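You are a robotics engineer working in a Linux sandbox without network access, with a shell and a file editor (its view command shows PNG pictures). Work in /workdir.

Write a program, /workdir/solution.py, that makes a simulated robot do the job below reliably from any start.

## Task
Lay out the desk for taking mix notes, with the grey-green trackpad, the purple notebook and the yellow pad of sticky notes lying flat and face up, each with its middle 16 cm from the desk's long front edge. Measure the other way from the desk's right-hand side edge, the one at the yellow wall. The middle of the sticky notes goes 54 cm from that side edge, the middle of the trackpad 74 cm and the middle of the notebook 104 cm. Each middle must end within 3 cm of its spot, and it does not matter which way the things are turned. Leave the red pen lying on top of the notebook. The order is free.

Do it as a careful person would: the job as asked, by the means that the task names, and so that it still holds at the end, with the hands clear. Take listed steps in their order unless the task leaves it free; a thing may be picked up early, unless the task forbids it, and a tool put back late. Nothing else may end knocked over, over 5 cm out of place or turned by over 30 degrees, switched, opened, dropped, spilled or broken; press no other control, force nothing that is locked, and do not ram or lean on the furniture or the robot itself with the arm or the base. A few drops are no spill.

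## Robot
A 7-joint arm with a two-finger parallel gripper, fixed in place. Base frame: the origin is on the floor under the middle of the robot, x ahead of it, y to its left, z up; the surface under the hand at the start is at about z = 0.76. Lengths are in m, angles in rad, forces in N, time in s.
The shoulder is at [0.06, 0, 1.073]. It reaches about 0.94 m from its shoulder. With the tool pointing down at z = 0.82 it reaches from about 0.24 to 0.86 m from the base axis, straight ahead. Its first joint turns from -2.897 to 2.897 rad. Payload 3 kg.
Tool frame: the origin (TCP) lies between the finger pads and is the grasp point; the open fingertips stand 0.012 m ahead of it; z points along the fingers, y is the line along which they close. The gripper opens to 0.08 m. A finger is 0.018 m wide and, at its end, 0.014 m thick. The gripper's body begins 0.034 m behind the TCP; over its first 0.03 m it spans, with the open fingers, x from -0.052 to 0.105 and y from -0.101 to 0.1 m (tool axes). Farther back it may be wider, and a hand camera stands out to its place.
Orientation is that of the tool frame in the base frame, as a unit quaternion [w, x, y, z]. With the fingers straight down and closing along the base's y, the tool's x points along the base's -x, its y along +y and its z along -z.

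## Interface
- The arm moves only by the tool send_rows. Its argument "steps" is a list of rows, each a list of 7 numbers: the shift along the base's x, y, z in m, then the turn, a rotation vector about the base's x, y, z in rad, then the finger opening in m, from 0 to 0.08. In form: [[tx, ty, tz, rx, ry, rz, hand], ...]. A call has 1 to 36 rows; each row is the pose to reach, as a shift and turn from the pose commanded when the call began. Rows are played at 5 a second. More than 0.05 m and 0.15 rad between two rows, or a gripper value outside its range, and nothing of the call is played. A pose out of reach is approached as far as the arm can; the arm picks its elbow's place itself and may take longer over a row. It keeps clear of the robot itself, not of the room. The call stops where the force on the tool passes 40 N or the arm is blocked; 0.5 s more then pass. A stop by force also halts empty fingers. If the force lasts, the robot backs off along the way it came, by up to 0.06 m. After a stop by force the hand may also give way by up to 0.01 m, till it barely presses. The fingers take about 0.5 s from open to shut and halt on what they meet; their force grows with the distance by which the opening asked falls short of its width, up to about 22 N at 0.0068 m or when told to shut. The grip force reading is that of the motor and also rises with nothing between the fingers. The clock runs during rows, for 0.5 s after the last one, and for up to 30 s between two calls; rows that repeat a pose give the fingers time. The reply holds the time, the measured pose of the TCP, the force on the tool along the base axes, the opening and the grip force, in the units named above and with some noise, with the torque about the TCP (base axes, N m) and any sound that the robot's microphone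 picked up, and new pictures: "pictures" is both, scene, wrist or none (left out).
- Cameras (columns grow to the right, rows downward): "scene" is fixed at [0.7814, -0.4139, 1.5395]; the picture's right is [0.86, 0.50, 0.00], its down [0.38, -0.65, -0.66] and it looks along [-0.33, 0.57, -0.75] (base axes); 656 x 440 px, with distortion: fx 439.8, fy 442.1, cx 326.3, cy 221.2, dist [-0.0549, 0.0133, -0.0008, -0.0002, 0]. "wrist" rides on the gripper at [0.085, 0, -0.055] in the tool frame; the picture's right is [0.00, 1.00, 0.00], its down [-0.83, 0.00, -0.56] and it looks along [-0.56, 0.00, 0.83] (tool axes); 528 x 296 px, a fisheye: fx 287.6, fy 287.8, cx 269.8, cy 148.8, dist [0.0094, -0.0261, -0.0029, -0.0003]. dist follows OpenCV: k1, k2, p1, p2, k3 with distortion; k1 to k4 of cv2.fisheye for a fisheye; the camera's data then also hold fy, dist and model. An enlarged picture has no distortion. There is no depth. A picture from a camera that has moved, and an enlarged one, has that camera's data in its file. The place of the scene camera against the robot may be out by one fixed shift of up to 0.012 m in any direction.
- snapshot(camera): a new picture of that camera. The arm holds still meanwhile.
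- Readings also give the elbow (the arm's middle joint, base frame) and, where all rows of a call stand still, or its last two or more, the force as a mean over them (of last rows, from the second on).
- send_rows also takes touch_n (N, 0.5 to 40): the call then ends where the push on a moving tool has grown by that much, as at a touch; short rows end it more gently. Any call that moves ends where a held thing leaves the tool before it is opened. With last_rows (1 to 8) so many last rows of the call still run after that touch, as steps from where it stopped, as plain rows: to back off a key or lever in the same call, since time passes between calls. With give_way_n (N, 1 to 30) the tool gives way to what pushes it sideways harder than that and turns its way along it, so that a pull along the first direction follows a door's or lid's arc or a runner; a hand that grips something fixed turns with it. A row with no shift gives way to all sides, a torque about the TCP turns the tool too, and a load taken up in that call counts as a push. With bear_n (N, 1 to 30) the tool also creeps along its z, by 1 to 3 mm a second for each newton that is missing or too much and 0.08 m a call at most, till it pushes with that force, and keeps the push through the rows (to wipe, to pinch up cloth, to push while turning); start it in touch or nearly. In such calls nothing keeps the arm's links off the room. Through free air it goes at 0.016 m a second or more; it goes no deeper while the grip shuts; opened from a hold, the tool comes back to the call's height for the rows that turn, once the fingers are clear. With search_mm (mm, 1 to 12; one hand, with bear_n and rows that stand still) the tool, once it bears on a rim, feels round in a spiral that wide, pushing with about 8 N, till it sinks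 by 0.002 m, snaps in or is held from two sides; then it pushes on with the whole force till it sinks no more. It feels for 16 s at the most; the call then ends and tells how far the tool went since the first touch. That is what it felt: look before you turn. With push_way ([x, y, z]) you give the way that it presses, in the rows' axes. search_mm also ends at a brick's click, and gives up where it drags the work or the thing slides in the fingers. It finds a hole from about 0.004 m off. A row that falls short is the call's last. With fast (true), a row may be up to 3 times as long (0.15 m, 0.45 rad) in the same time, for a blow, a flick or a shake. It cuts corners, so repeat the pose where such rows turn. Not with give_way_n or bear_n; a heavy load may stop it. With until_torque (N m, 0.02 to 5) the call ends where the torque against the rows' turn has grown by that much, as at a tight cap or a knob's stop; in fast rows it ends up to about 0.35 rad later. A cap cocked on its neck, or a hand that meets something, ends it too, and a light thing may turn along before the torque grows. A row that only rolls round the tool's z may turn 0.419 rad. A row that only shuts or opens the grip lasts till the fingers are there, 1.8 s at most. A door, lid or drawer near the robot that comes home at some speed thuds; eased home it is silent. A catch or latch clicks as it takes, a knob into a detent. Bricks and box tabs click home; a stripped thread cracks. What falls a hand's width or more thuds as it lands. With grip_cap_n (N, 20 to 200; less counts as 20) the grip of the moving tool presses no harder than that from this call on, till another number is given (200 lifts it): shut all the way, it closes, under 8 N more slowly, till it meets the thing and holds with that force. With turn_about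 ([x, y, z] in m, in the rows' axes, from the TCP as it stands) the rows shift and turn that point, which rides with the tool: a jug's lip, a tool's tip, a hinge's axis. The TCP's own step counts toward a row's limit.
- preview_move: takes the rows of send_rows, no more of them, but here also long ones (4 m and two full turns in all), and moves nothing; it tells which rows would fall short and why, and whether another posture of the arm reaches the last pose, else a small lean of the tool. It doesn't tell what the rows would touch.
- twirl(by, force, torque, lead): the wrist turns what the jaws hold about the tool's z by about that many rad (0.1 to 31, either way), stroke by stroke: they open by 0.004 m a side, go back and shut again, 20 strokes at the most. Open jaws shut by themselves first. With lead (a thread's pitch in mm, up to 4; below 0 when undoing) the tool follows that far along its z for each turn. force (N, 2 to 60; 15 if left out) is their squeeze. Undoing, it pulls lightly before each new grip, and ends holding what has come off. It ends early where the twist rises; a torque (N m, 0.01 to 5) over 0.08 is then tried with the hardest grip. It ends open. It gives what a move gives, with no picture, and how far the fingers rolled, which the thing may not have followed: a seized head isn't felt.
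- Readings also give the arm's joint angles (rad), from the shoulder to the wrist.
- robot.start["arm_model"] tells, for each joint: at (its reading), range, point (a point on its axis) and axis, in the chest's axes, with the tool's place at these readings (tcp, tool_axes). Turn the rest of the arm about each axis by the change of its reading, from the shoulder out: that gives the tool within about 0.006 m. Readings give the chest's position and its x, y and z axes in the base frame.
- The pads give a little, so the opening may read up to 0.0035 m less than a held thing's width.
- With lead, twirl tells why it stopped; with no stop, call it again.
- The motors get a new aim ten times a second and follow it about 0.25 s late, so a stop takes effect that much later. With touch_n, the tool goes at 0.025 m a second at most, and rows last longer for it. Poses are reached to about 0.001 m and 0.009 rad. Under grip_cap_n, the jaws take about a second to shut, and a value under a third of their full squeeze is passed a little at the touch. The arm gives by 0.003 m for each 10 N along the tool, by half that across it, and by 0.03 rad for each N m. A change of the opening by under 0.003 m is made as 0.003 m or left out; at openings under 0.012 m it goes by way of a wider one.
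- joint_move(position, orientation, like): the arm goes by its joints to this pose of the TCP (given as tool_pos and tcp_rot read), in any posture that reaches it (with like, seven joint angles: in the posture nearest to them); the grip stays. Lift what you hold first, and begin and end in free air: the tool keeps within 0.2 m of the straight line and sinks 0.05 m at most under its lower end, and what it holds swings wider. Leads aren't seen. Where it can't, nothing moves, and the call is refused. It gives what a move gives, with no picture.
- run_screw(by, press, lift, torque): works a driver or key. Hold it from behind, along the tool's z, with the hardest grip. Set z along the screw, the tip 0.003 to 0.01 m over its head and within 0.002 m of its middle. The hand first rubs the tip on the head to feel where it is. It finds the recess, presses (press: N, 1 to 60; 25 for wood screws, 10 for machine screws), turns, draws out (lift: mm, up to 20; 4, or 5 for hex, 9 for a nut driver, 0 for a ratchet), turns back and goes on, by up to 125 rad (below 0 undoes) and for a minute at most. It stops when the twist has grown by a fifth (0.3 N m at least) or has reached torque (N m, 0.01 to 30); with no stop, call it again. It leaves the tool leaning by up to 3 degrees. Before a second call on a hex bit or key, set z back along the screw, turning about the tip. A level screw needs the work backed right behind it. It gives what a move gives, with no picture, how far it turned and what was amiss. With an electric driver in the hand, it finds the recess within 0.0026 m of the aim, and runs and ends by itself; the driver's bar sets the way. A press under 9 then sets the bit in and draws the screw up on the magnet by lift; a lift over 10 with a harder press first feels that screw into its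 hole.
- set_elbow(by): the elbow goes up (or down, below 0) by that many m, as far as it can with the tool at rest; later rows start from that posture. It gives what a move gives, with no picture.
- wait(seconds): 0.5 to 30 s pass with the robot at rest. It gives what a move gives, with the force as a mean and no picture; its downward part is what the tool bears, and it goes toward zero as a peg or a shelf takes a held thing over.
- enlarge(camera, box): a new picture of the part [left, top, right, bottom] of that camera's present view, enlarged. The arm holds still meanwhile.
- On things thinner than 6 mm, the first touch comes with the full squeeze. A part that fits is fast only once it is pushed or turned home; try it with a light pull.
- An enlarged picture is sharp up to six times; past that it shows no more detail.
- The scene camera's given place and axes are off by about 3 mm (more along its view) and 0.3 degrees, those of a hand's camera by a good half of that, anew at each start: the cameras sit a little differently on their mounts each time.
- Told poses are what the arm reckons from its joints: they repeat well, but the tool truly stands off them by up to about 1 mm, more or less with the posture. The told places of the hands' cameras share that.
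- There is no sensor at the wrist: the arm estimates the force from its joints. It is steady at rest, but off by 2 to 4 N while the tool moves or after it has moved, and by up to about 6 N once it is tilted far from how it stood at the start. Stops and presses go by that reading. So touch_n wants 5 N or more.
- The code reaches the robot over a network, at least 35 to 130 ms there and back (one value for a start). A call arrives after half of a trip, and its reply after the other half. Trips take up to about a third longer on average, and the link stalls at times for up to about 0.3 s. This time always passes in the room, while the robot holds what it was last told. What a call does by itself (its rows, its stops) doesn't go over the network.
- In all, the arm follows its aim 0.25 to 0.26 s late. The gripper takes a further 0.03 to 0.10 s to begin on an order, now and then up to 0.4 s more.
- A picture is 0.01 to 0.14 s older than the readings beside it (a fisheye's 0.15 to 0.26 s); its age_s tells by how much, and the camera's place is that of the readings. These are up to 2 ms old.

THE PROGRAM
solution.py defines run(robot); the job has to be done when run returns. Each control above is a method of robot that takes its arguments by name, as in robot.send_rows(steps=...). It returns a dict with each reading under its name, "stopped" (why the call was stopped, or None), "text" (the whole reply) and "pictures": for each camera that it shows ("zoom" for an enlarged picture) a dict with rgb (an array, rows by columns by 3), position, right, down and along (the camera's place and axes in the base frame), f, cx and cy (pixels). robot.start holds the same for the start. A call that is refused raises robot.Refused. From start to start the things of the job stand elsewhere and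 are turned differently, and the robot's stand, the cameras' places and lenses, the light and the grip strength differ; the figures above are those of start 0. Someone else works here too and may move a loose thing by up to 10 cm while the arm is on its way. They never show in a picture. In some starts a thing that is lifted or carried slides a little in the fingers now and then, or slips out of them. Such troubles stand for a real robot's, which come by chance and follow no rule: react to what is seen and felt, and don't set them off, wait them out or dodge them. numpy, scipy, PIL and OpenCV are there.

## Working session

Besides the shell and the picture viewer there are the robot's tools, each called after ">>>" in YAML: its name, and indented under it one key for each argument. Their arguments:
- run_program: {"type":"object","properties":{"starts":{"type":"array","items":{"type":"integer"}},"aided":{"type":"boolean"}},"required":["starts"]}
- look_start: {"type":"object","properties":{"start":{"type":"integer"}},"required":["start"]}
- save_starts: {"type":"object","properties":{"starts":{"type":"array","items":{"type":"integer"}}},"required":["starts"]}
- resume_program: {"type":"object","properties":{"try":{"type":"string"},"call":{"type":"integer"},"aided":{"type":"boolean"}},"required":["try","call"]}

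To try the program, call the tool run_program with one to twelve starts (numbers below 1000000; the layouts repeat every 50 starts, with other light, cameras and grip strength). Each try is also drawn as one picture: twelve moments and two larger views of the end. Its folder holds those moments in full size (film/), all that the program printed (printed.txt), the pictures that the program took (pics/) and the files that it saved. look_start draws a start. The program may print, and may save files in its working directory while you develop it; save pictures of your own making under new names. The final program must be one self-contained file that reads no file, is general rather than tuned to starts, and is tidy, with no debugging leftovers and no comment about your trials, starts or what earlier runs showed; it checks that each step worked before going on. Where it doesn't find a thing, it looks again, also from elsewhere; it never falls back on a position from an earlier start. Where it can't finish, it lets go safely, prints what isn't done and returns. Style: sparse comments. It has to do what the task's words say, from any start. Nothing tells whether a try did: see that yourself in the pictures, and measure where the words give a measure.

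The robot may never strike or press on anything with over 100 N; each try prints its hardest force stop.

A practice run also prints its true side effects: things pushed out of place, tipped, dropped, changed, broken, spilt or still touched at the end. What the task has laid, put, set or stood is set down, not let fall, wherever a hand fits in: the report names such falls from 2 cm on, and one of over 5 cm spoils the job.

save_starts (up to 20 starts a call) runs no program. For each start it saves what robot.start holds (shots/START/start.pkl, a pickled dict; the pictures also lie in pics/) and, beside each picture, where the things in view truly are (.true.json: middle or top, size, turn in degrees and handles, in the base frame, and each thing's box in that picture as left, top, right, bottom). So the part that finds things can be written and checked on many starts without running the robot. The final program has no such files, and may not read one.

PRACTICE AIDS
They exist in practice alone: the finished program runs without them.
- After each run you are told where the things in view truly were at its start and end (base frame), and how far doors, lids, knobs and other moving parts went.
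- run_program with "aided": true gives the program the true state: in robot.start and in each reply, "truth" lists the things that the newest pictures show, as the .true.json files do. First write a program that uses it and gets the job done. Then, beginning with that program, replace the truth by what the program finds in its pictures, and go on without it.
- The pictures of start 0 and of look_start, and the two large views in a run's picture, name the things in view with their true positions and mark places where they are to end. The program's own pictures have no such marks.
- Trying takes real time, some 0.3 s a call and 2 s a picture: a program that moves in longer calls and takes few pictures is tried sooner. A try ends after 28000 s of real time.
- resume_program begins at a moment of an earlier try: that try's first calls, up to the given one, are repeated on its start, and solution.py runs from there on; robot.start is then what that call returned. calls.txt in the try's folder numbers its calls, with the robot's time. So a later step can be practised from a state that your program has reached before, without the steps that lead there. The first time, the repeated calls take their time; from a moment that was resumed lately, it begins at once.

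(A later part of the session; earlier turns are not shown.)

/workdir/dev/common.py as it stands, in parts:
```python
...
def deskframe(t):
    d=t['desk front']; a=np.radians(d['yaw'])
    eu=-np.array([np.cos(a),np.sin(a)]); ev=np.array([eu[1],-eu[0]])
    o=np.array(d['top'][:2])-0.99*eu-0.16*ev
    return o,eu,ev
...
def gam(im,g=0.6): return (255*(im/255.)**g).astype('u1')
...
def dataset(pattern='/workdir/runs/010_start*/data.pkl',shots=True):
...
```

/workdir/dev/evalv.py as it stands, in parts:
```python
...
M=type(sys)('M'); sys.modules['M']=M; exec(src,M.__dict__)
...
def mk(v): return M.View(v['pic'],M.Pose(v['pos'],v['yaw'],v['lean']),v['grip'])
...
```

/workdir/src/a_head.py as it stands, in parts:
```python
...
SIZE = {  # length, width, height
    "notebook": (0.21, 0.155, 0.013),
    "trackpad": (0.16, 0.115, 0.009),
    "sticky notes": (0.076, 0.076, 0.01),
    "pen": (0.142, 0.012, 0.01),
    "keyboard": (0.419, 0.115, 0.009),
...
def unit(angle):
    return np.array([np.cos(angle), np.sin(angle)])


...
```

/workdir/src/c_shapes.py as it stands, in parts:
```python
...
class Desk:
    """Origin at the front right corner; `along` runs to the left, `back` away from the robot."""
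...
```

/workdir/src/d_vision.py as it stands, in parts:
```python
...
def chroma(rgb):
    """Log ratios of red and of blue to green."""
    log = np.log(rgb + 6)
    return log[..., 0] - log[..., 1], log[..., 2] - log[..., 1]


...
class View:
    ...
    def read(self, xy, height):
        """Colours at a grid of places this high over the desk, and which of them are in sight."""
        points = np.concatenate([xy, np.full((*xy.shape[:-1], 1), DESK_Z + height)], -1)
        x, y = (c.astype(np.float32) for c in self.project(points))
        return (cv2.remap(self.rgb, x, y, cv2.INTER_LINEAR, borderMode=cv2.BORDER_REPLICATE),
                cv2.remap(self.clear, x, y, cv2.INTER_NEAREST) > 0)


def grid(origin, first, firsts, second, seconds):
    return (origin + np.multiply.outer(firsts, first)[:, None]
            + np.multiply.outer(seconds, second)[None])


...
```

```bash
cd /workdir && cat src/d_vision.py && cat dev/common.py dev/evalv.py dev/collect.py
```

```text
# ---------------------------------------------------------------- seeing

def ramp(value, low, high):
    return np.clip((value - low) / (high - low), 0, 1)


def chroma(rgb):
    """Log ratios of red and of blue to green."""
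    log = np.log(rgb + 6)
    return log[..., 0] - log[..., 1], log[..., 2] - log[..., 1]


def likeness(name, rgb):
    """How much each pixel has the colour of the named thing, 0 to 1."""
    r, b = chroma(rgb)
    bright = rgb[..., 1]
    if name in ("notebook", "ball"):
        return ramp(r, 0.02, 0.14) * ramp(b, 0.18, 0.34)
    if name == "trackpad":
        return (ramp(-(r + b) / 2, 0.04, 0.11) * ramp(-b, 0.0, 0.08)
                * ramp(b - r, -0.42, -0.3) * ramp(bright, 235, 215))
    if name == "sticky notes":
        pale = ramp(bright, 200, 235) * ramp(-b, 0.08, 0.16)
        return np.maximum(ramp(r - b, 0.28, 0.4), pale) * ramp(r, 0.26, 0.16) * ramp(b, -1.0, -0.8)
    if name == "pen":
        return (ramp(r, 0.3, 0.55) * ramp(b / (abs(r) + 0.01), 0.7, 0.4) * ramp(b, -0.45, -0.3)
                * ramp(rgb[..., 0] - bright, 12, 28))
    if name == "keyboard":
        return ramp(b - r, 0.2, 0.45) * ramp(r, 0.12, 0.02) * ramp(b, 0.9, 0.7)
    if name == "wall":
        return ramp(r, 0.35, 0.55) * ramp(-b, 0.2, 0.35)
    if name == "floor":
        return ramp(0.4 * r - b, 0.0, 0.16) * ramp(r, -0.05, 0.03)
    raise KeyError(name)


class View:
    """A wrist picture that can be read at any places in the room."""

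    def __init__(self, picture, pose, grip):
        self.picture = picture
        self.eye = np.asarray(picture["position"], float)
        self.rgb = cv2.GaussianBlur(picture["rgb"].astype(np.float32), (0, 0), 0.7)
        hidden = np.zeros(self.rgb.shape[:2], np.uint8)
        for side in (1, -1):
            finger = [(x, side * (grip / 2 + y), z) for x, (y, z) in product((-0.011, 0.011), (
                (0, TIP), (0.015, TIP), (0, -0.006), (0.027, -0.022), (0.027, -0.034), (0.01, -0.034)))]
            outline = np.stack(self.project(pose.pos + pose.rot.apply(finger)), -1)
            cv2.fillConvexPoly(hidden, cv2.convexHull(outline.astype(np.int32)), 1)
        self.clear = 1 - cv2.dilate(hidden, np.ones((17, 17), np.uint8))

    def project(self, points):
        camera = self.picture
        x, y, z = ((points - self.eye) @ np.asarray(camera[k]) for k in ("right", "down", "along"))
        radius = np.hypot(x, y) + 1e-9
        angle = np.minimum(np.arctan2(radius, z), 1.4)
        bent = angle * np.polyval([*camera["dist"][::-1], 1.0], angle ** 2) / radius
        return camera["cx"] + camera["f"] * bent * x, camera["cy"] + camera["fy"] * bent * y

    def read(self, xy, height):
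        """Colours at a grid of places this high over the desk, and which of them are in sight."""
        points = np.concatenate([xy, np.full((*xy.shape[:-1], 1), DESK_Z + height)], -1)
        x, y = (c.astype(np.float32) for c in self.project(points))
        return (cv2.remap(self.rgb, x, y, cv2.INTER_LINEAR, borderMode=cv2.BORDER_REPLICATE),
                cv2.remap(self.clear, x, y, cv2.INTER_NEAREST) > 0)


def grid(origin, first, firsts, second, seconds):
    return (origin + np.multiply.outer(firsts, first)[:, None]
            + np.multiply.outer(seconds, second)[None])


def colour_map(views, name, xy, height):
    """Mean likeness over the views, and where any of them saw."""
    total = count = 0.0
    for view in views:
        rgb, seen = view.read(xy, height)
        total, count = total + likeness(name, rgb) * seen, count + seen
    return total / np.maximum(count, 1), count > 0


def best_step(profiles, width):
    """Index and size of the largest fall in each row."""
    kernel = np.r_[np.ones(width), 0.0, -np.ones(width)] / width
    falls = ndimage.correlate1d(profiles, kernel, axis=-1, mode="nearest")
    return falls.argmax(-1), falls.max(-1)


def find_front_edge(views):
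    """Unit normal into the desk and offset of its front edge, or None."""
    span = np.arange(-0.9, 0.9, 0.006)
    xy = grid(np.zeros(2), unit(0), span[span > -0.1], unit(np.pi / 2), span)
    floor, seen = colour_map(views, "floor", xy, 0.0)
    seen &= colour_map(views, "wall", xy, 0.0)[0] < 0.3
    places, votes = xy[seen], floor[seen] - 0.5
    band = np.r_[np.ones(16), -np.ones(16)]
    found = []
    for angle in np.radians(np.arange(-75, 75.1, 1.0)):
        bins = np.clip(places @ unit(angle) / 0.006, 0, 150).astype(int)
        score = ndimage.correlate1d(np.bincount(bins, votes, 151), band)[30:125]
        found.append((score.max(), angle, (score.argmax() + 30) * 0.006))
    _, angle, offset = max(found)
    for reach in (0.05, 0.02):
        normal, across = unit(angle), np.arange(-reach, reach, 0.001)
        marks = []
        for view in views:
            # from before the edge the desk's front face would pass for its top
            if view.eye[:2] @ normal < offset - 0.01:
                continue
            along = view.eye[:2] @ left_of(normal) + np.arange(-0.55, 0.55, 0.002)
            xy = grid(offset * normal, left_of(normal), along, normal, across)
            rgb, seen = view.read(xy, 0.0)
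            r, b = chroma(cv2.blur(rgb, (1, 9)))
            index, size = best_step(np.clip(0.5 * r - b, -0.3, 0.6), 8)
            good = np.flatnonzero(seen.all(1) & (size > 0.06))[::4]
            marks += list(xy[good, index[good]])
        if len(marks) < 30:
            return None
        marks = np.array(marks)
        fit = least_squares(lambda p: marks @ unit(p[0]) - p[1], [angle, offset],
                            loss="cauchy", f_scale=reach / 10)
        angle, offset = fit.x
    return (unit(angle), offset) if (abs(fit.fun) < 0.004).sum() >= 30 else None


def find_side_edge(views, desk):
    """Where the desk ends at the yellow wall, measured along it, or None."""
    u, v = np.arange(-1.3, 0.5, 0.002), np.arange(0.03, 0.6, 0.005)
    ends = []
    for view in views:
        rgb, seen = view.read(grid(desk.corner, desk.back, v, desk.along, u), 0.0)
        wall = likeness("wall", rgb)
        index, size = best_step(wall, 20)
        seen = ndimage.minimum_filter1d(seen, 21, axis=1)[np.arange(len(v)), index]
        ends += list(u[index[seen & (size > 0.6)]])
    # things on the desk hide the edge and so seem to lie beyond it: take the nearest line
    ends = np.sort(ends)[::-1]
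    for end in ends:
        close = ends[(ends <= end) & (ends > end - 0.007)]
        if len(close) >= 12:
            return float(np.median(ends[abs(ends - np.median(close)) < 0.006]))
    return None


def match_box(views, name, xy, cell, size, angles, height):
    """Best place for a patch of the thing's colour with other colours round it."""
    like, seen = colour_map(views, name, xy, height)
    inner = np.where(seen, 2 * like - 1, 0).astype(np.float32)
    outer = np.where(seen, like, 0).astype(np.float32)
    ring = 0.014
    count = int(np.hypot(size[0] / 2 + ring, size[1] / 2 + ring) / cell) + 1
    steps = np.arange(-count, count + 1)
    patch = grid(np.zeros(2), xy[1, 0] - xy[0, 0], steps, xy[0, 1] - xy[0, 0], steps)
    best = (-np.inf, None)
    for angle in angles:
        out = Box(np.zeros(2), angle, size).outside(patch)
        body = ramp(out, cell / 2, -cell / 2).astype(np.float32)
        rim = ((out > 0.004) & (out < ring)).astype(np.float32)
        score = (cv2.filter2D(inner, -1, body / body.sum(), borderType=cv2.BORDER_CONSTANT)
                 - 1.5 * cv2.filter2D(outer, -1, rim / rim.sum(), borderType=cv2.BORDER_CONSTANT))
        at = np.unravel_index(score.argmax(), score.shape)
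        if score[at] > best[0]:
            best = (float(score[at]), Box(xy[at], float(angle), size))
    return best


def fit_outline(view, name, box):
    """The box moved onto the edges seen in one view, or None if too few are seen."""
    for reach in (0.014, 0.007):
        across = np.arange(-reach, reach, 0.0005)
        marks, sides = [], []
        for k, (normal, offset, half) in enumerate(box.sides()):
            middle = box.centre + offset * normal
            xy = grid(middle, left_of(normal), np.arange(0.008 - half, half - 0.008, 0.001),
                      normal, across)
            faces_eye = (view.eye[:2] - middle) @ normal > 0
            rgb, seen = view.read(xy, box.size[2] / 2 if faces_eye else box.size[2])
            index, size = best_step(likeness(name, cv2.blur(rgb, (1, 5))), 6)
            good = np.flatnonzero(seen.all(1) & (size > 0.35))[::3]
            marks += list(xy[good, index[good]])
            sides += [k] * len(good)
        if np.bincount(np.array(sides, int) // 2, minlength=2).min() < 6:
            return None
        marks, sides = np.array(marks), np.array(sides)
        turns = np.array([0, np.pi, np.pi / 2, -np.pi / 2])[sides]

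        def misfit(p):
            off = ((marks - p[:2]) * unit(p[2] + turns).T).sum(1) - box.half[sides // 2] - p[3]
            return np.r_[off, 2 * p[3]]

        p = least_squares(misfit, [*box.centre, box.angle, 0.0], loss="soft_l1", f_scale=0.001).x
        box = Box(p[:2], float(p[2]), box.size)
    return box


def fit_pen(view, barrel, height):
    """The whole pen from its red barrel; the dark grip and the point lie beyond one end."""
    along, across = np.arange(-0.11, 0.11, 0.001), np.arange(-0.014, 0.0141, 0.001)
    centre, angle = barrel.centre, barrel.angle
    for _ in range(3):
        xy = grid(centre, unit(angle), along, left_of(unit(angle)), across)
        rgb, seen = view.read(xy, height)
        red = likeness("pen", rgb) * seen * (abs(along) < 0.06)[:, None]
        r, _ = chroma(rgb)
        weight = red * ramp(r - np.median(r[:, [0, -1]]), 0.15, 0.5)
        width = weight.sum(1)
        rows = np.flatnonzero(width > 0.4 * np.median(width[abs(along) < 0.035]) + 0.5)
        if len(rows) < 45 or not seen[max(rows[0] - 4, 0):rows[-1] + 5, len(across) // 2].all():
            return None
        slope, shift = np.polyfit(along[rows], weight[rows] @ across / width[rows], 1)
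        middle = along[rows[[0, -1]]].mean()
        centre = centre + middle * unit(angle) + (shift + slope * middle) * left_of(unit(angle))
        angle += np.arctan(slope)
    shade = np.log(rgb.sum(-1) + 20)
    flanks = shade[:, :4].mean(1, keepdims=True), shade[:, -4:].mean(1, keepdims=True)
    core = shade[:, abs(across) < 0.0045]
    ridge = np.maximum(core - np.maximum(*flanks), np.minimum(*flanks) - core).clip(0).max(1)
    ridge = np.minimum(ridge, 0.5) * seen.all(1)
    ahead, behind = (ridge[abs(side * along - 0.074) < 0.02].mean() for side in (1, -1))
    if behind > ahead:
        angle += np.pi
    return Box(centre + PEN_OFFSET * unit(angle), float(wrap(angle)), SIZE["pen"])


def search_area(desk, near, reach, cell):
    if near is None:
        u, v = np.arange(0.36, 1.65, cell), np.arange(-0.03, 0.56, cell)
    else:
        u, v = (np.arange(c - reach, c + reach, cell) for c in desk.measure(near))
    return grid(desk.corner, desk.along, u, desk.back, v)


def find_thing(views, name, desk, near=None):
    """The named thing, anywhere on the desk's front part or round a given place, or None."""
    size = SIZE[name]
    if name == "pen":
        cell, size, angles, least = 0.002, PEN_BARREL, np.arange(0, np.pi, 0.07), 0.1
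    elif name == "keyboard":
        cell, angles, least = 0.004, heading(desk.along) + np.arange(-0.2, 0.21, 0.05), -0.75
    else:
        cell, angles, least = 0.004, np.arange(0, np.pi, 0.08), 0.3
    xy = search_area(desk, near, size[0] / 2 + 0.13, cell)
    score, box = match_box(views, name, xy, cell, size, angles, size[2])
    DEBUG[name] = score
    if score < least:
        return None
    for view in sorted(views, key=lambda view: length(view.eye[:2] - box.centre)):
        fitted = fit_pen(view, box, 0.006) if name == "pen" else fit_outline(view, name, box)
        if fitted is not None:
            return fitted
    return None

import pickle,json,sys,os,glob
import numpy as np, cv2
def starts(): return sorted(int(os.path.basename(d)) for d in glob.glob('/workdir/shots/*'))
def load(s):
    st=pickle.load(open(f'/workdir/shots/{s}/start.pkl','rb'))
    t={}
    for c in('wrist','scene'):
        for th in json.load(open(f'/workdir/shots/{s}/pics/000_{c}.true.json'))['things']:
            t[th['name']]=th
    return st,t
def deskframe(t):
    d=t['desk front']; a=np.radians(d['yaw'])
    eu=-np.array([np.cos(a),np.sin(a)]); ev=np.array([eu[1],-eu[0]])
    o=np.array(d['top'][:2])-0.99*eu-0.16*ev
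    return o,eu,ev
def project(c,P):
    P=np.asarray(P,float)
    d=P-np.asarray(c['position'])
    x,y,z=d@np.asarray(c['right']),d@np.asarray(c['down']),d@np.asarray(c['along'])
    k=c.get('dist'); fy=c.get('fy',c['f'])
    if c.get('model')=='fisheye':
        r=np.hypot(x,y)+1e-12; t=np.arctan2(r,z)
        td=t*(1+k[0]*t**2+k[1]*t**4+k[2]*t**6+k[3]*t**8)
        a,b=x/r*td,y/r*td; ok=t<1.25
    else:
        ok=z>1e-3; z=np.where(ok,z,1); a,b=x/z,y/z
        if k is not None:
            r2=a*a+b*b; ok=ok&(r2<1.6); g=1+k[0]*r2+k[1]*r2**2+k[4]*r2**3
            a,b=a*g+2*k[2]*a*b+k[3]*(r2+2*a*a),b*g+k[2]*(r2+2*b*b)+2*k[3]*a*b
    return np.where(ok,c['f']*a+c['cx'],-1e4),np.where(ok,fy*b+c['cy'],-1e4)
def loadpic(p):
    c=json.load(open(p+'.json')); c['rgb']=cv2.imread(p+'.png')[...,::-1].copy(); return c
def ortho(c,x0,x1,y0,y1,z,res):
    xs=np.arange(x1,x0,-res); ys=np.arange(y1,y0,-res)
    X,Y=np.meshgrid(xs,ys,indexing='ij')
    u,v=project(c,np.stack([X,Y,np.full_like(X,z)],-1))
    return cv2.remap(c['rgb'],u.astype('f4'),v.astype('f4'),cv2.INTER_CUBIC)
def gam(im,g=0.6): return (255*(im/255.)**g).astype('u1')
def grid(im,x1,y1,res,step=0.01):
    im=im.copy()
    for i in np.arange(0,im.shape[0],step/res):
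        cv2.line(im,(0,int(i)),(8,int(i)),(255,255,0),1); cv2.putText(im,f'{x1-i*res:.2f}',(10,int(i)+4),0,0.35,(255,255,0))
    for j in np.arange(0,im.shape[1],step/res):
        cv2.line(im,(int(j),0),(int(j),8),(255,255,0),1); cv2.putText(im,f'{y1-j*res:.2f}',(int(j)-10,20),0,0.35,(255,255,0))
    return im
def dataset(pattern='/workdir/runs/010_start*/data.pkl',shots=True):
    out=[]
    for f in sorted(glob.glob(pattern)):
        s=int(f.split('start')[-1].split('/')[0])
        for i,v in enumerate(pickle.load(open(f,'rb'))['views']):
            t=dict(load(s%50)[1]); t.update(v['truth']); v['truth']=t; v['s']=s; v['i']=i; out.append(v)
    if shots:
        for s in starts():
            st,t=load(s); out.append(dict(tag='start',pic=st['pictures']['wrist'],pos=np.array(st['tool_pos']),yaw=0.,lean=np.zeros(2),grip=0.08,truth=t,s=s,i=-1))
    return out
from common import *
import collections,time
src=''.join(open('/workdir/src/'+f).read() for f in('a_head.py','b_arm.py','c_shapes.py','d_vision.py'))
M=type(sys)('M'); sys.modules['M']=M; exec(src,M.__dict__)
np.set_printoptions(precision=1,suppress=True,linewidth=200)
def mk(v): return M.View(v['pic'],M.Pose(v['pos'],v['yaw'],v['lean']),v['grip'])
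def err(box,t,n,desk):
    if box is None: return None
    e=(box.centre-t[n]['centre'][:2])@np.array([desk.along,desk.back]).T*1000
    per={'pen':360,'sticky notes':90}.get(n,180)
    a=np.degrees(box.angle)-t[n]['yaw']-(90 if n=='notebook' else 0)
    return np.r_[e,(a+per/2)%per-per/2]
def addkb(t):
    o,eu,ev=deskframe(t); t['keyboard']=dict(centre=o+1.028*eu+0.425*ev,yaw=t['desk front']['yaw'])
if __name__=='__main__':
  D=dataset(); by=collections.defaultdict(list)
  for v in D:
    if v['tag']!='start': by[v['s']].append(v)
  for s,vs in by.items():
    t=vs[0]['truth']; o,eu,ev=deskframe(t); desk=M.Desk(o,ev); addkb(t)
    V=[mk(v) for v in vs]; t0=time.time()
    out=f'{s}: '
    for vv in (V[:3],V[:5]):
        n,d=M.find_front_edge(vv); out+=f'front {np.array([(d-(o+u*eu)@n)*1000 for u in (0.54,1.04)])} '
    rough=M.Desk(n*d,n); f=lambda x: None if x is None else round(1000*desk.measure(rough.point(x,0.16))[0],1)
    print(out,'side',f(M.find_side_edge(V[:3],rough)),f(M.find_side_edge(V[3:4],rough)),round(time.time()-t0,1))
    for n in('notebook','trackpad','sticky notes','pen','keyboard'):
        out=f'   {n:13s}'
        b=M.find_thing(V[:3],n,desk); out+=f' survey {err(b,t,n,desk)} {M.DEBUG[n]:.2f}'
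        for v,W in zip(vs,V):
            if v['tag']==n or (n in('keyboard','trackpad') and v['tag']=='gear'):
                b=M.find_thing([W],n,desk,np.array(t[n]['centre'][:2])); out+=f' | {err(b,t,n,desk)} {M.DEBUG[n]:.2f}'
        print(out)
import pickle
class View:
    def __init__(s,pic,pose,grip): s.pic=pic; s.pose=pose; s.grip=grip
def run(robot):
    arm=Arm(robot); out=[]; T={}
    def upd(r):
        for t in r['truth']: T[t['name']]=t
    upd(robot.start)
    def shot(tag,pose,grip=OPEN):
        ok=arm.go(pose,hold=1,grip=grip)
        r=robot.snapshot(camera='wrist'); upd(r)
        out.append(dict(tag=tag,pic=r['pictures']['wrist'],pos=arm.pose.pos,yaw=arm.pose.yaw,lean=arm.pose.lean,grip=grip,ok=ok,truth={k:v for k,v in T.items() if not k.endswith('key')}))
        if not ok: print(tag,'not ok')
    for az in(0.65,0,-0.65):
        shot('survey',arm.viewpoint(SHOULDER[:2]+0.56*unit(az),0.55,0.25))
    d=T['desk front']; a=np.radians(d['yaw']); eu=-unit(a); ev=-left_of(eu); o=np.array(d['top'][:2])-0.99*eu-0.16*ev
    P=lambda u,v:o+u*eu+v*ev
    shot('side',arm.viewpoint(P(0.1,0.25),0.58,0.6,heading(-eu)))
    shot('gear',arm.viewpoint(P(0.8,0.34),0.42,0.15,heading(ev)))
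    for n in('sticky notes','trackpad','pen','notebook'):
        shot(n,arm.viewpoint(T[n]['centre'],0.3))
        if n=='trackpad':
            shot(n,arm.viewpoint(T[n]['centre'],0.27,0.3,heading(eu)),0.0)
    pickle.dump(dict(views=out,scene=robot.start['pictures']['scene']),open('data.pkl','wb'))
```

```bash
cd /workdir && cat dev/lib.py dev/e1.py dev/show.sh && ls runs runs/009* && cat runs/009*/log.txt | head -60
```

```text
import numpy as np, pickle
from scipy.spatial.transform import Rotation as Rot
def R_of(q): return Rot.from_quat([q[1],q[2],q[3],q[0]])
def project(c,P):
    d=np.asarray(P,float)-c['position']
    return c['f']*(d@c['right'])/(d@c['along'])+c['cx'],c['f']*(d@c['down'])/(d@c['along'])+c['cy']
class Arm:
    def __init__(s,robot):
        s.r=robot; s.last=robot.start
        s.p=np.array(robot.start['tool_pos']); s.R=R_of(robot.start['tcp_rot']); s.g=0.08
    def go(s,p,R=None,g=None,step=0.04,hold=0,say=True,**kw):
        g=s.g if g is None else g; R=s.R if R is None else R
        d=np.array(p)-s.p; rv=(R*s.R.inv()).as_rotvec()
        n=int(max(1,np.ceil(np.linalg.norm(d)/step),np.ceil(np.linalg.norm(rv)/0.13)))
        rows=[[*map(float,d*i/n),*map(float,rv*i/n),g] for i in range(1,n+1)]
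        rows+=[rows[-1]]*hold
        s.last=r=s.r.send_rows(steps=rows,**kw)
        s.p=np.array(p,float); s.R=R; s.g=g
        short=[v for k,v in r.items() if k.startswith('out of reach')]
        if short: print('SHORT',short)
        if r['stopped'] or short: s.p=np.array(r['tool_pos']); s.R=R_of(r['tcp_rot'])
        if say: print('cmd',np.round(p,4),'err',np.round(1000*(np.array(r['tool_pos'])-p),1),'F',r.get('mean force',r['wrist_force']),(r['stopped'] or '')[:70],r.get('heard',''),end=' ')
        if say: s.tell()
        return r
    names=['trackpad']
    def tell(s):
        o=''
        for n in s.names:
            t=s.true(n)
            if t: o+=f"| {n[:8]} {t['centre'][:2]} {t.get('yaw','')} {t.get('tilt','') or ''}"
        print(o)
    def true(s,name):
        for t in s.last['truth']:
            if t['name']==name: return t
    def zoom(s,P,half):
        c=s.r.start['pictures']['scene']; u,v=project(c,P)
        u=np.clip(u,half,656-half); v=np.clip(v,half,440-half)
        return s.r.enlarge(camera='scene',box=[int(u-half),int(v-half),int(u+half),int(v+half)])
def down(yaw,tilt=0,roll=0):
    """tilt>0: fingers point outward along yaw"""
    return Rot.from_euler('z',yaw)*Rot.from_euler('y',np.pi-tilt)*Rot.from_euler('z',roll)

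import sys
def run(robot):
    sys.stdout=open('log.txt','w')
    try: main(robot)
    finally: sys.stdout.flush()
def main(robot):
    a=Arm(robot); a.names=['trackpad','keypad enter key','trackball']
    t=np.radians(12)
    R=Rot.from_euler('y',-t)*down(np.pi/2)
    def tcp(low): # low: middle of the lowest tip edge
        return np.array(low)-R.apply([0,0,0.012])+np.array([np.cos(t),0,np.sin(t)])*0.0145
    a.go([0.6,0.1,0.95],down(0),g=0,say=False)
    a.go(tcp([0.742,0.023,0.85]),R,pictures='wrist')
    a.go(tcp([0.742,0.023,0.78]),R,step=0.02,hold=2)
    a.go(tcp([0.742,0.023,0.7615]),R,step=0.004,hold=2,pictures='wrist')
    a.zoom([0.76,0.06,0.78],60)
    p=np.array([0.742,0.023,0.7615])
    for d in [(0,0.003),(0,0.003),(0,0.003),(-0.005,0.002),(-0.005,0.002),(-0.005,0.002),(-0.005,0.001),(-0.005,0.001),(-0.005,0.001)]:
        p[:2]+=d
        a.go(tcp(p),step=0.002,hold=3)
    a.zoom([0.76,0.06,0.78],60)
    p[1]-=0.003; a.go(tcp(p))
    p[2]+=0.1; a.go(tcp(p),step=0.02)
    a.go([0.78,0.10,0.98],down(0,-0.3),pictures='wrist')
#!/bin/bash
cd /workdir; d=${1:-$(ls -d runs/* | tail -1)}; cd $d; echo $d; cat log.txt 2>/dev/null
python3 -c "
import cv2,numpy as np,glob
fs=sorted(glob.glob('pics/*.png'))[2:][-6:];print(fs)
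ims=[cv2.imread(f) for f in fs]
ims=[cv2.resize(i,(500,500*i.shape[0]//i.shape[1])) if i.shape[0]<i.shape[1]*0.7 else cv2.resize(i,(338*i.shape[1]//i.shape[0],338)) for i in ims]
ims=[(255*(i/255.)**0.6).astype('u1')[:338] for i in ims]
ims=[np.pad(i,((0,338-i.shape[0]),(0,500-i.shape[1]),(0,0))) for i in ims]
if ims:
  ims+=[ims[0]*0]*(-len(ims)%3)
  cv2.imwrite('/tmp/a.png',np.vstack([np.hstack(ims[i:i+3]) for i in range(0,len(ims),3)]))
"
runs:
003_start0
004_start4
005_start4
006_start4
007_start4
008_start0
009_start0
010_start0
010_start11
010_start18
010_start20
010_start23
010_start6
010_start8
010_start9

runs/009_start0:
calls.txt
film
film.png
log.txt
pics
printed.txt
solution.py
cmd [0.7537 0.023  0.8648] err [-0.1  0.1  0.2] F [-0.6, -3.8, 0.7]   | trackpad [0.788, 0.115] -90.0 | trackbal [0.748, -0.048] -88.0 
cmd [0.7537 0.023  0.7948] err [-0.3 -0.1 -0.4] F [-1.06, -2.76, 1.02]   | trackpad [0.788, 0.115] -90.0 | trackbal [0.748, -0.048] -88.0 
cmd [0.7537 0.023  0.7763] err [-0.1  0.   0. ] F [0.42, -3.49, 2.11]   | trackpad [0.788, 0.115] -90.0 | trackbal [0.748, -0.048] -88.0 
cmd [0.7537 0.026  0.7763] err [ 0.  -0.1  0.4] F [-0.56, -4.91, 0.31]   | trackpad [0.788, 0.115] -90.0 | trackbal [0.748, -0.048] -88.0 
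cmd [0.7537 0.029  0.7763] err [-0.1 -0.1 -0.3] F [-1.7, -6.13, 1.3]   | trackpad [0.788, 0.117] -90.0 | trackbal [0.748, -0.048] -88.0 
cmd [0.7537 0.032  0.7763] err [ 0.2 -2.2  0.1] F [-0.83, -8.58, 0.47]   | trackpad [0.789, 0.118] -90.0 | trackbal [0.748, -0.048] -88.0 
cmd [0.7487 0.034  0.7763] err [ 0.8 -1.5  0. ] F [0.33, -7.72, 0.48]   | trackpad [0.786, 0.12] -92.0 | trackbal [0.748, -0.048] -88.0 
cmd [0.7437 0.036  0.7763] err [ 0.5 -1.  -0.4] F [1.31, -6.63, 2.06]   | trackpad [0.783, 0.122] -93.0 | keypad e [0.736, 0.219]  | trackbal [0.748, -0.048] -88.0 
cmd [0.7387 0.038  0.7763] err [ 0.2 -0.9 -0.4] F [1.84, -6.72, 0.4]   | trackpad [0.78, 0.124] -94.0 | keypad e [0.736, 0.221]  | trackbal [0.748, -0.048] -88.0 
cmd [0.7337 0.039  0.7763] err [ 0.1 -0.6 -0.6] F [0.32, -6.29, -0.43]   | trackpad [0.777, 0.124] -96.0 | keypad e [0.735, 0.223]  | trackbal [0.748, -0.048] -88.0 
cmd [0.7287 0.04   0.7763] err [ 0.4 -0.7 -0.4] F [0.81, -6.52, -1.09]   | trackpad [0.775, 0.125] -97.0 | keypad e [0.735, 0.225]  | trackbal [0.748, -0.048] -88.0 
cmd [0.7237 0.041  0.7763] err [ 0.2 -0.7 -0.2] F [1.7, -6.39, 0.27]   | trackpad [0.772, 0.125] -99.0 | keypad e [0.735, 0.226]  | trackbal [0.748, -0.048] -88.0 
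cmd [0.7237 0.038  0.7763] err [ 0.   0.4 -0.4] F [-1.1, -2.5, 0.5]   | trackpad [0.772, 0.125] -99.0 | keypad e [0.735, 0.226]  | trackbal [0.748, -0.048] -88.0 
cmd [0.7237 0.038  0.8763] err [-0.7 -0.1 -0.2] F [-0.7, -2.1, -0.2]   | trackpad [0.772, 0.125] -99.0 | trackbal [0.748, -0.048] -88.0 
cmd [0.78 0.1  0.98] err [-0.1 -0.1 -0.5] F [-0.3, -3.4, 0.0]   | trackpad [0.772, 0.125] -99.0 
```

View /workdir/start0/pics/000_scene.png

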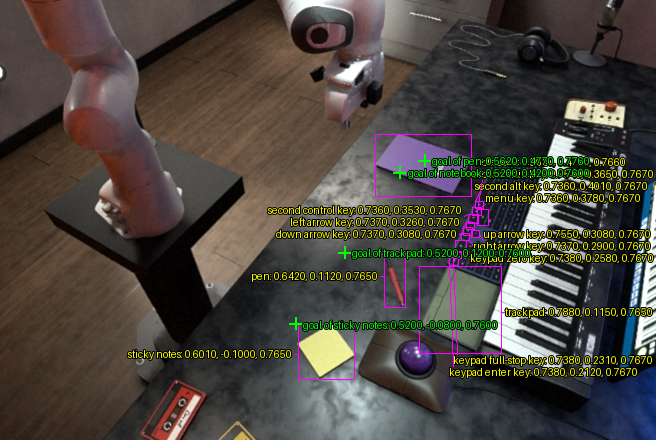

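```bash
cd /workdir/dev && cat > /tmp/m.py <<'E'
import sys; sys.path.insert(0,'/workdir/dev')
from common import *
D=[v for v in dataset(shots=False) if v['tag']=='gear']
ims=[]
for v in D:
    im=v['pic']['rgb'][::-1,::-1].copy(); cv2.putText(im,str(v['s']),(5,20),0,0.7,(255,255,0),2); ims.append(im)
cv2.imwrite('/tmp/a.png',np.vstack([np.hstack(ims[i:i+2]) for i in range(0,8,2)])[...,::-1])
E
python3 /tmp/m.py
```

```text
(no output)
```

View /tmp/a.png

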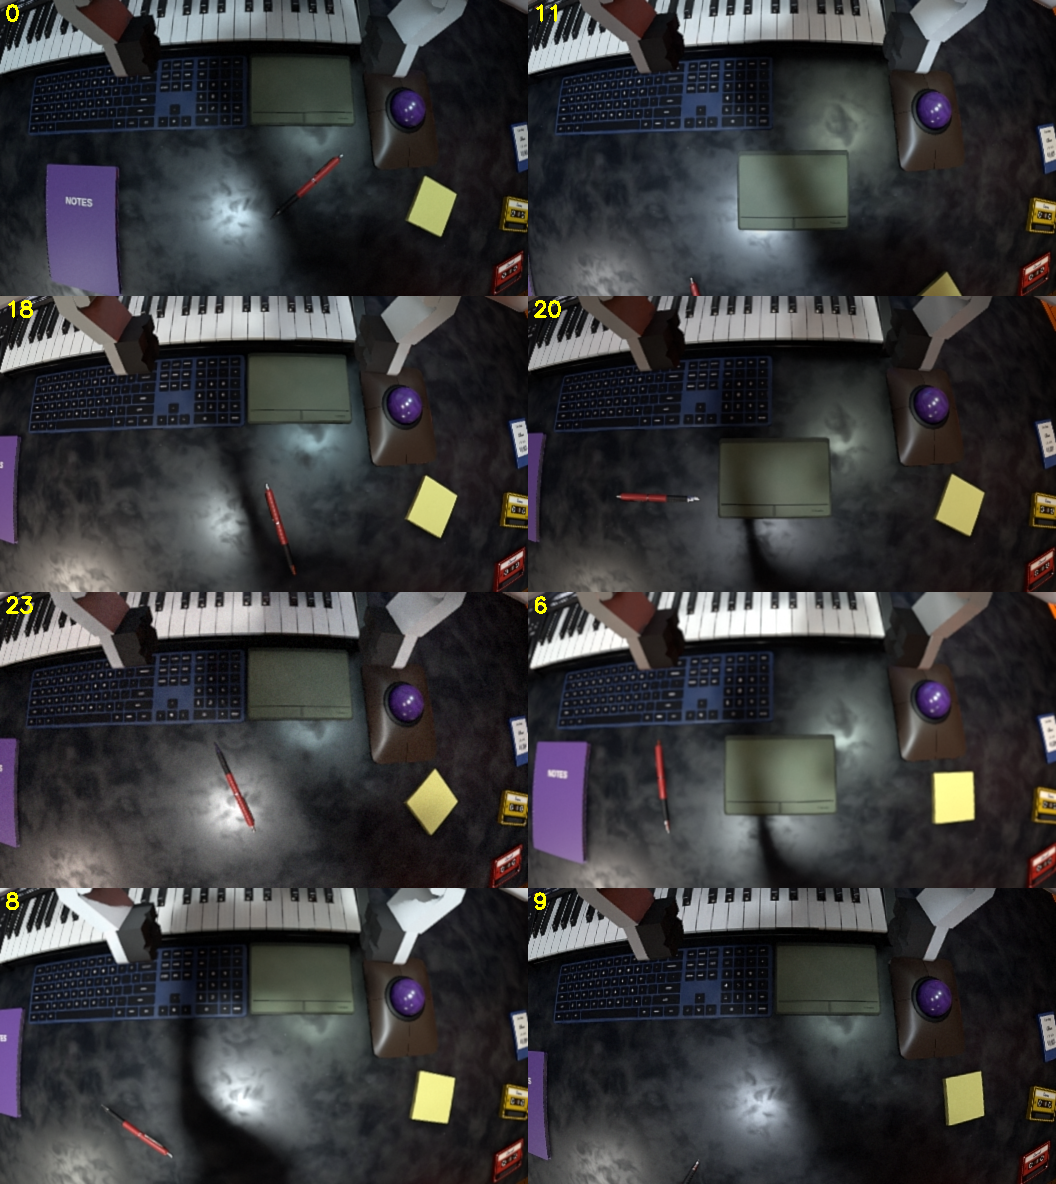

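```bash
cd /workdir/dev && cat > /tmp/m.py <<'E'
import sys; sys.path.insert(0,'/workdir/dev')
from evalv import *
D=dataset(shots=False); by=collections.defaultdict(list)
for v in D: by[v['s']].append(v)
rows=[]
for s,vs in by.items():
    t=vs[0]['truth']; o,eu,ev=deskframe(t); desk=M.Desk(o,ev)
    V=[mk(v) for v in vs]
    xy=M.grid(o,eu,np.arange(0.4,1.4,0.01),ev,np.arange(0.03,0.33,0.01))
    px=np.vstack([(lambda a:a[0][a[1]])(W.read(xy,0)) for W in V[:3]])
    r,b=M.chroma(px); r0,b0=np.median(r),np.median(b)
    print(s,'desk %.2f %.2f'%(r0,b0),np.median(px,0))
    W=V[4]
    xy=M.grid(o,-ev,-np.arange(0.56,0.15,-0.002),-eu,-np.arange(1.3,0.45,-0.002))
    rgb,seen=W.read(xy,0.008)
    rgb=rgb*np.exp([-r0,0,-b0]).astype('f4')
    r,b=M.chroma(cv2.GaussianBlur(rgb,(0,0),1))
    g=-(r+b)/2
    f=lambda x:np.repeat((np.clip(x,0,1)*255).astype('u1')[...,None],3,-1)
    rows.append(np.hstack([gam(rgb.clip(0,255)),f(g/0.25),f((b-r)/0.6)]))
cv2.imwrite('/tmp/a.png',np.vstack(rows)[...,::-1])
E
python3 /tmp/m.py
```

```text
0 desk -0.12 0.10 [29.9 33.9 37.8]
11 desk -0.10 0.09 [41.3 45.4 50.6]
18 desk -0.01 0.07 [36.8 37.2 40.6]
20 desk -0.03 0.07 [25.9 25.5 27.7]
23 desk 0.01 0.03 [49.3 48.2 49.7]
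6 desk -0.02 0.06 [43.9 43.7 47.3]
8 desk -0.05 0.07 [39.3 41.8 45.6]
9 desk -0.05 0.07 [31.6 33.1 35.9]
```

View /tmp/a.png

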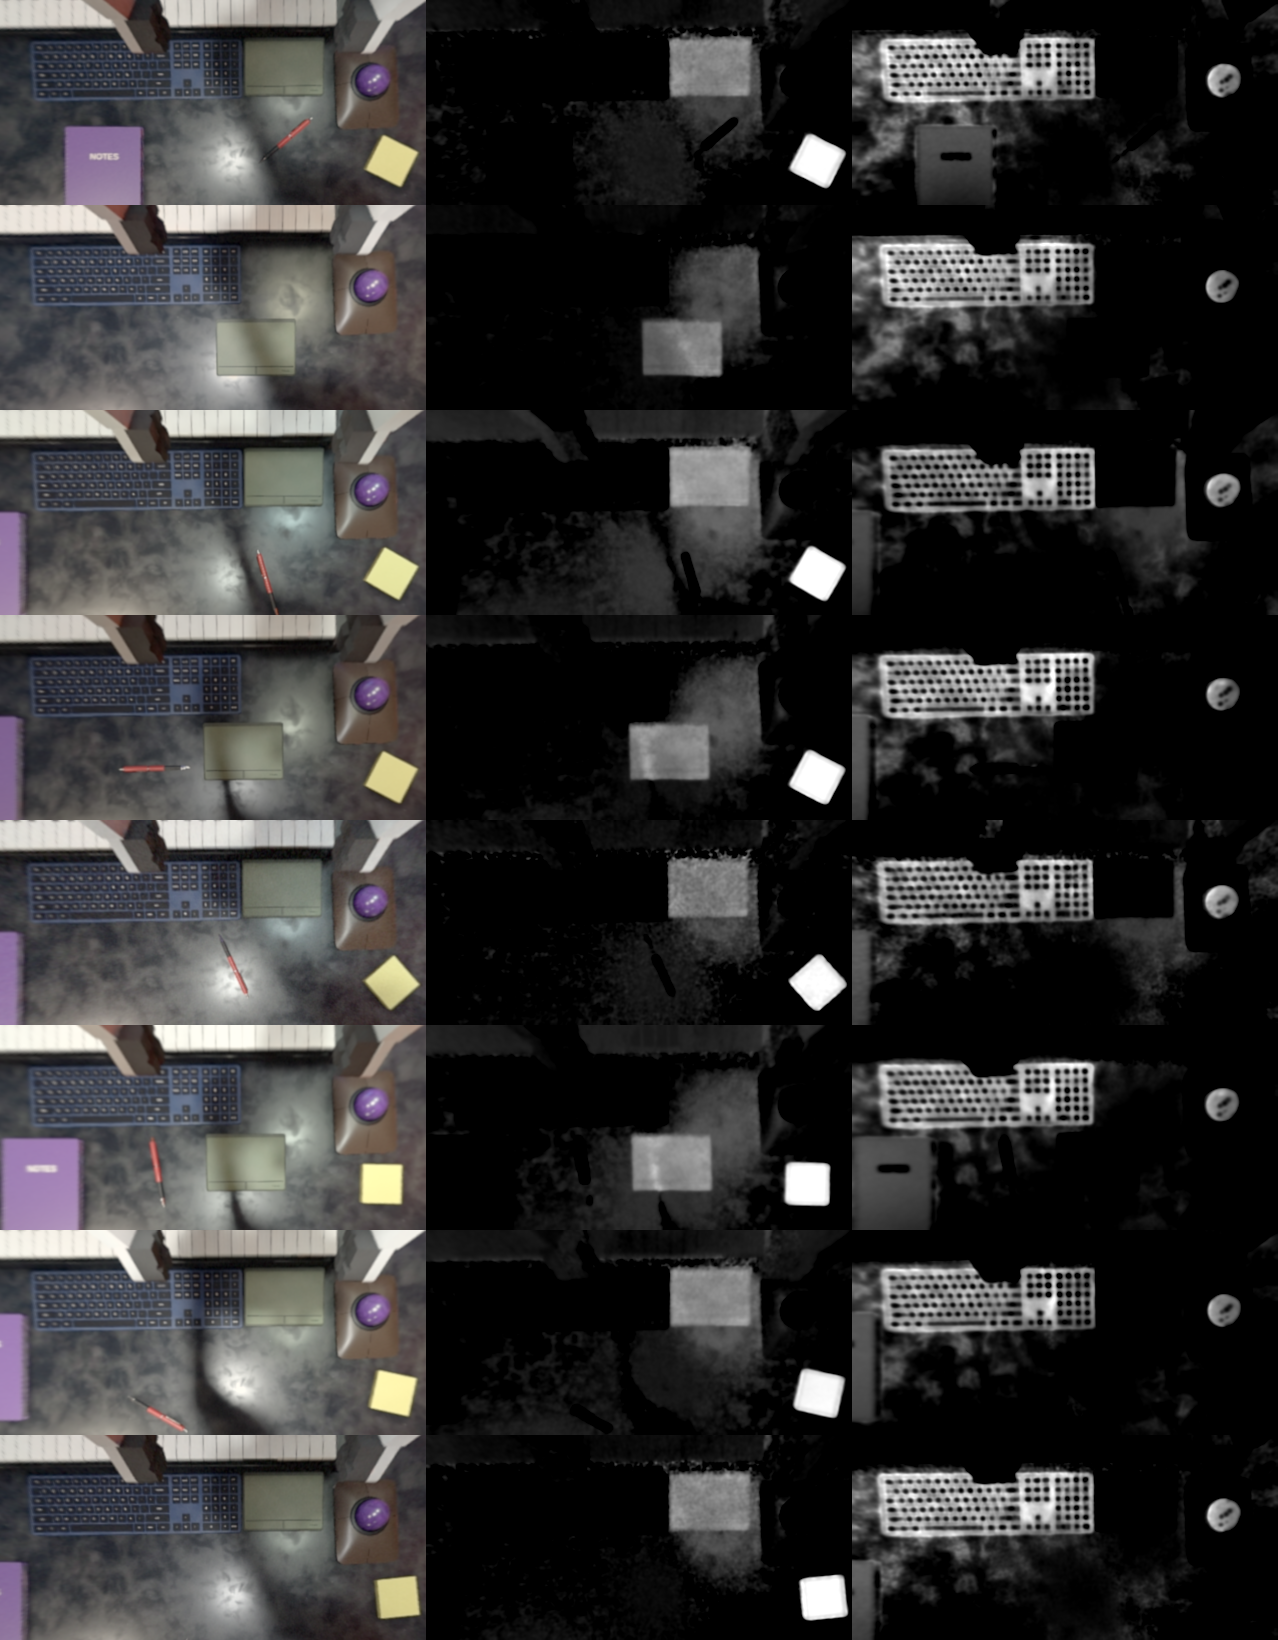

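```bash
cd /workdir/dev && cat > /tmp/m.py <<'E'
import sys; sys.path.insert(0,'/workdir/dev')
from evalv import *
np.set_printoptions(precision=2)
D=dataset(); by=collections.defaultdict(list)
for v in D: by[v['s']].append(v)
S=collections.defaultdict(list)
for s,vs in by.items():
    t=vs[0]['truth']; o,eu,ev=deskframe(t); desk=M.Desk(o,ev)
    V=[mk(v) for v in vs]
    xy=M.grid(o,eu,np.arange(0.4,1.4,0.01),ev,np.arange(0.03,0.33,0.01))
    px=np.vstack([(lambda a:a[0][a[1]])(W.read(xy,0)) for W in V[:3]])
    if len(px)<300: continue
    r,b=M.chroma(px); r0,b0=np.median(r),np.median(b); S['cast'].append((r0,b0,np.median(px[:,1])))
    for v,W in zip(vs,V):
        t=v['truth']
        for n in('notebook','trackpad','sticky notes','pen','ball'):
            if n=='ball': c=o+0.575*eu+0.393*ev; a=0; hs=(0.012,0.012); z=0.045
            elif n not in t: continue
            else:
                c=np.array(t[n]['centre'][:2]); a=np.radians(t[n]['yaw']+(90 if n=='notebook' else 0)); hs=np.array(M.SIZE[n][:2])/2-0.012; z=M.SIZE[n][2]
            if n=='pen': c=c-0.023*M.unit(a); hs=(0.03,0.0015); z=0.007
            xy=M.grid(c,M.unit(a),np.linspace(-hs[0],hs[0],20),M.unit(a+np.pi/2),np.linspace(-hs[1],hs[1],20))
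            rgb,seen=W.read(xy,z)
            if seen.mean()<0.9: continue
            rgb=rgb[seen]*np.exp([-r0,0,-b0]); r,b=M.chroma(rgb)
            S[n].append((np.median(r),np.median(b),np.median(rgb[:,1]),np.median(-(r+b)/2),np.median(b-r)))
for n,x in S.items():
    x=np.array(x); print(n,len(x))
    for k,l in zip(range(x.shape[1]),('r','b','G','green','b-r')): print('   ',l,np.percentile(x[:,k],[0,5,50,95,100]))
E
python3 /tmp/m.py
```

```text
cast 35
    r [-0.15 -0.11 -0.02  0.06  0.06]
    b [-0.05 -0.02  0.07  0.16  0.18]
    G [19.49 22.32 34.43 48.75 56.4 ]
notebook 23
    r [0.26 0.28 0.36 0.48 0.51]
    b [0.38 0.41 0.54 0.61 0.63]
    G [29.6  39.41 61.08 83.81 86.05]
    green [-0.55 -0.53 -0.45 -0.36 -0.32]
    b-r [0.08 0.09 0.17 0.22 0.26]
sticky notes 66
    r [-0.04  0.01  0.06  0.13  0.2 ]
    b [-0.68 -0.64 -0.56 -0.49 -0.24]
    G [107.02 129.89 199.38 252.54 254.84]
    green [0.09 0.21 0.25 0.3  0.33]
    b-r [-0.83 -0.75 -0.61 -0.52 -0.29]
pen 72
    r [0.29 0.64 0.85 1.17 1.28]
    b [-0.18 -0.12 -0.07 -0.02  0.06]
    G [ 20.04  23.04  51.92  86.94 105.91]
    green [-0.56 -0.53 -0.39 -0.28 -0.12]
    b-r [-1.42 -1.25 -0.92 -0.69 -0.34]
ball 50
    r [0.17 0.24 0.34 0.45 0.49]
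    b [0.37 0.42 0.58 0.71 0.75]
    G [36.98 40.17 62.09 80.95 93.46]
    green [-0.62 -0.59 -0.46 -0.33 -0.28]
    b-r [0.09 0.15 0.22 0.29 0.3 ]
trackpad 58
    r [-0.11 -0.1  -0.06 -0.    0.02]
    b [-0.33 -0.31 -0.27 -0.22 -0.16]
    G [ 47.24  51.05  89.08 134.2  162.55]
    green [0.12 0.13 0.16 0.19 0.21]
    b-r [-0.33 -0.29 -0.2  -0.14 -0.07]
```

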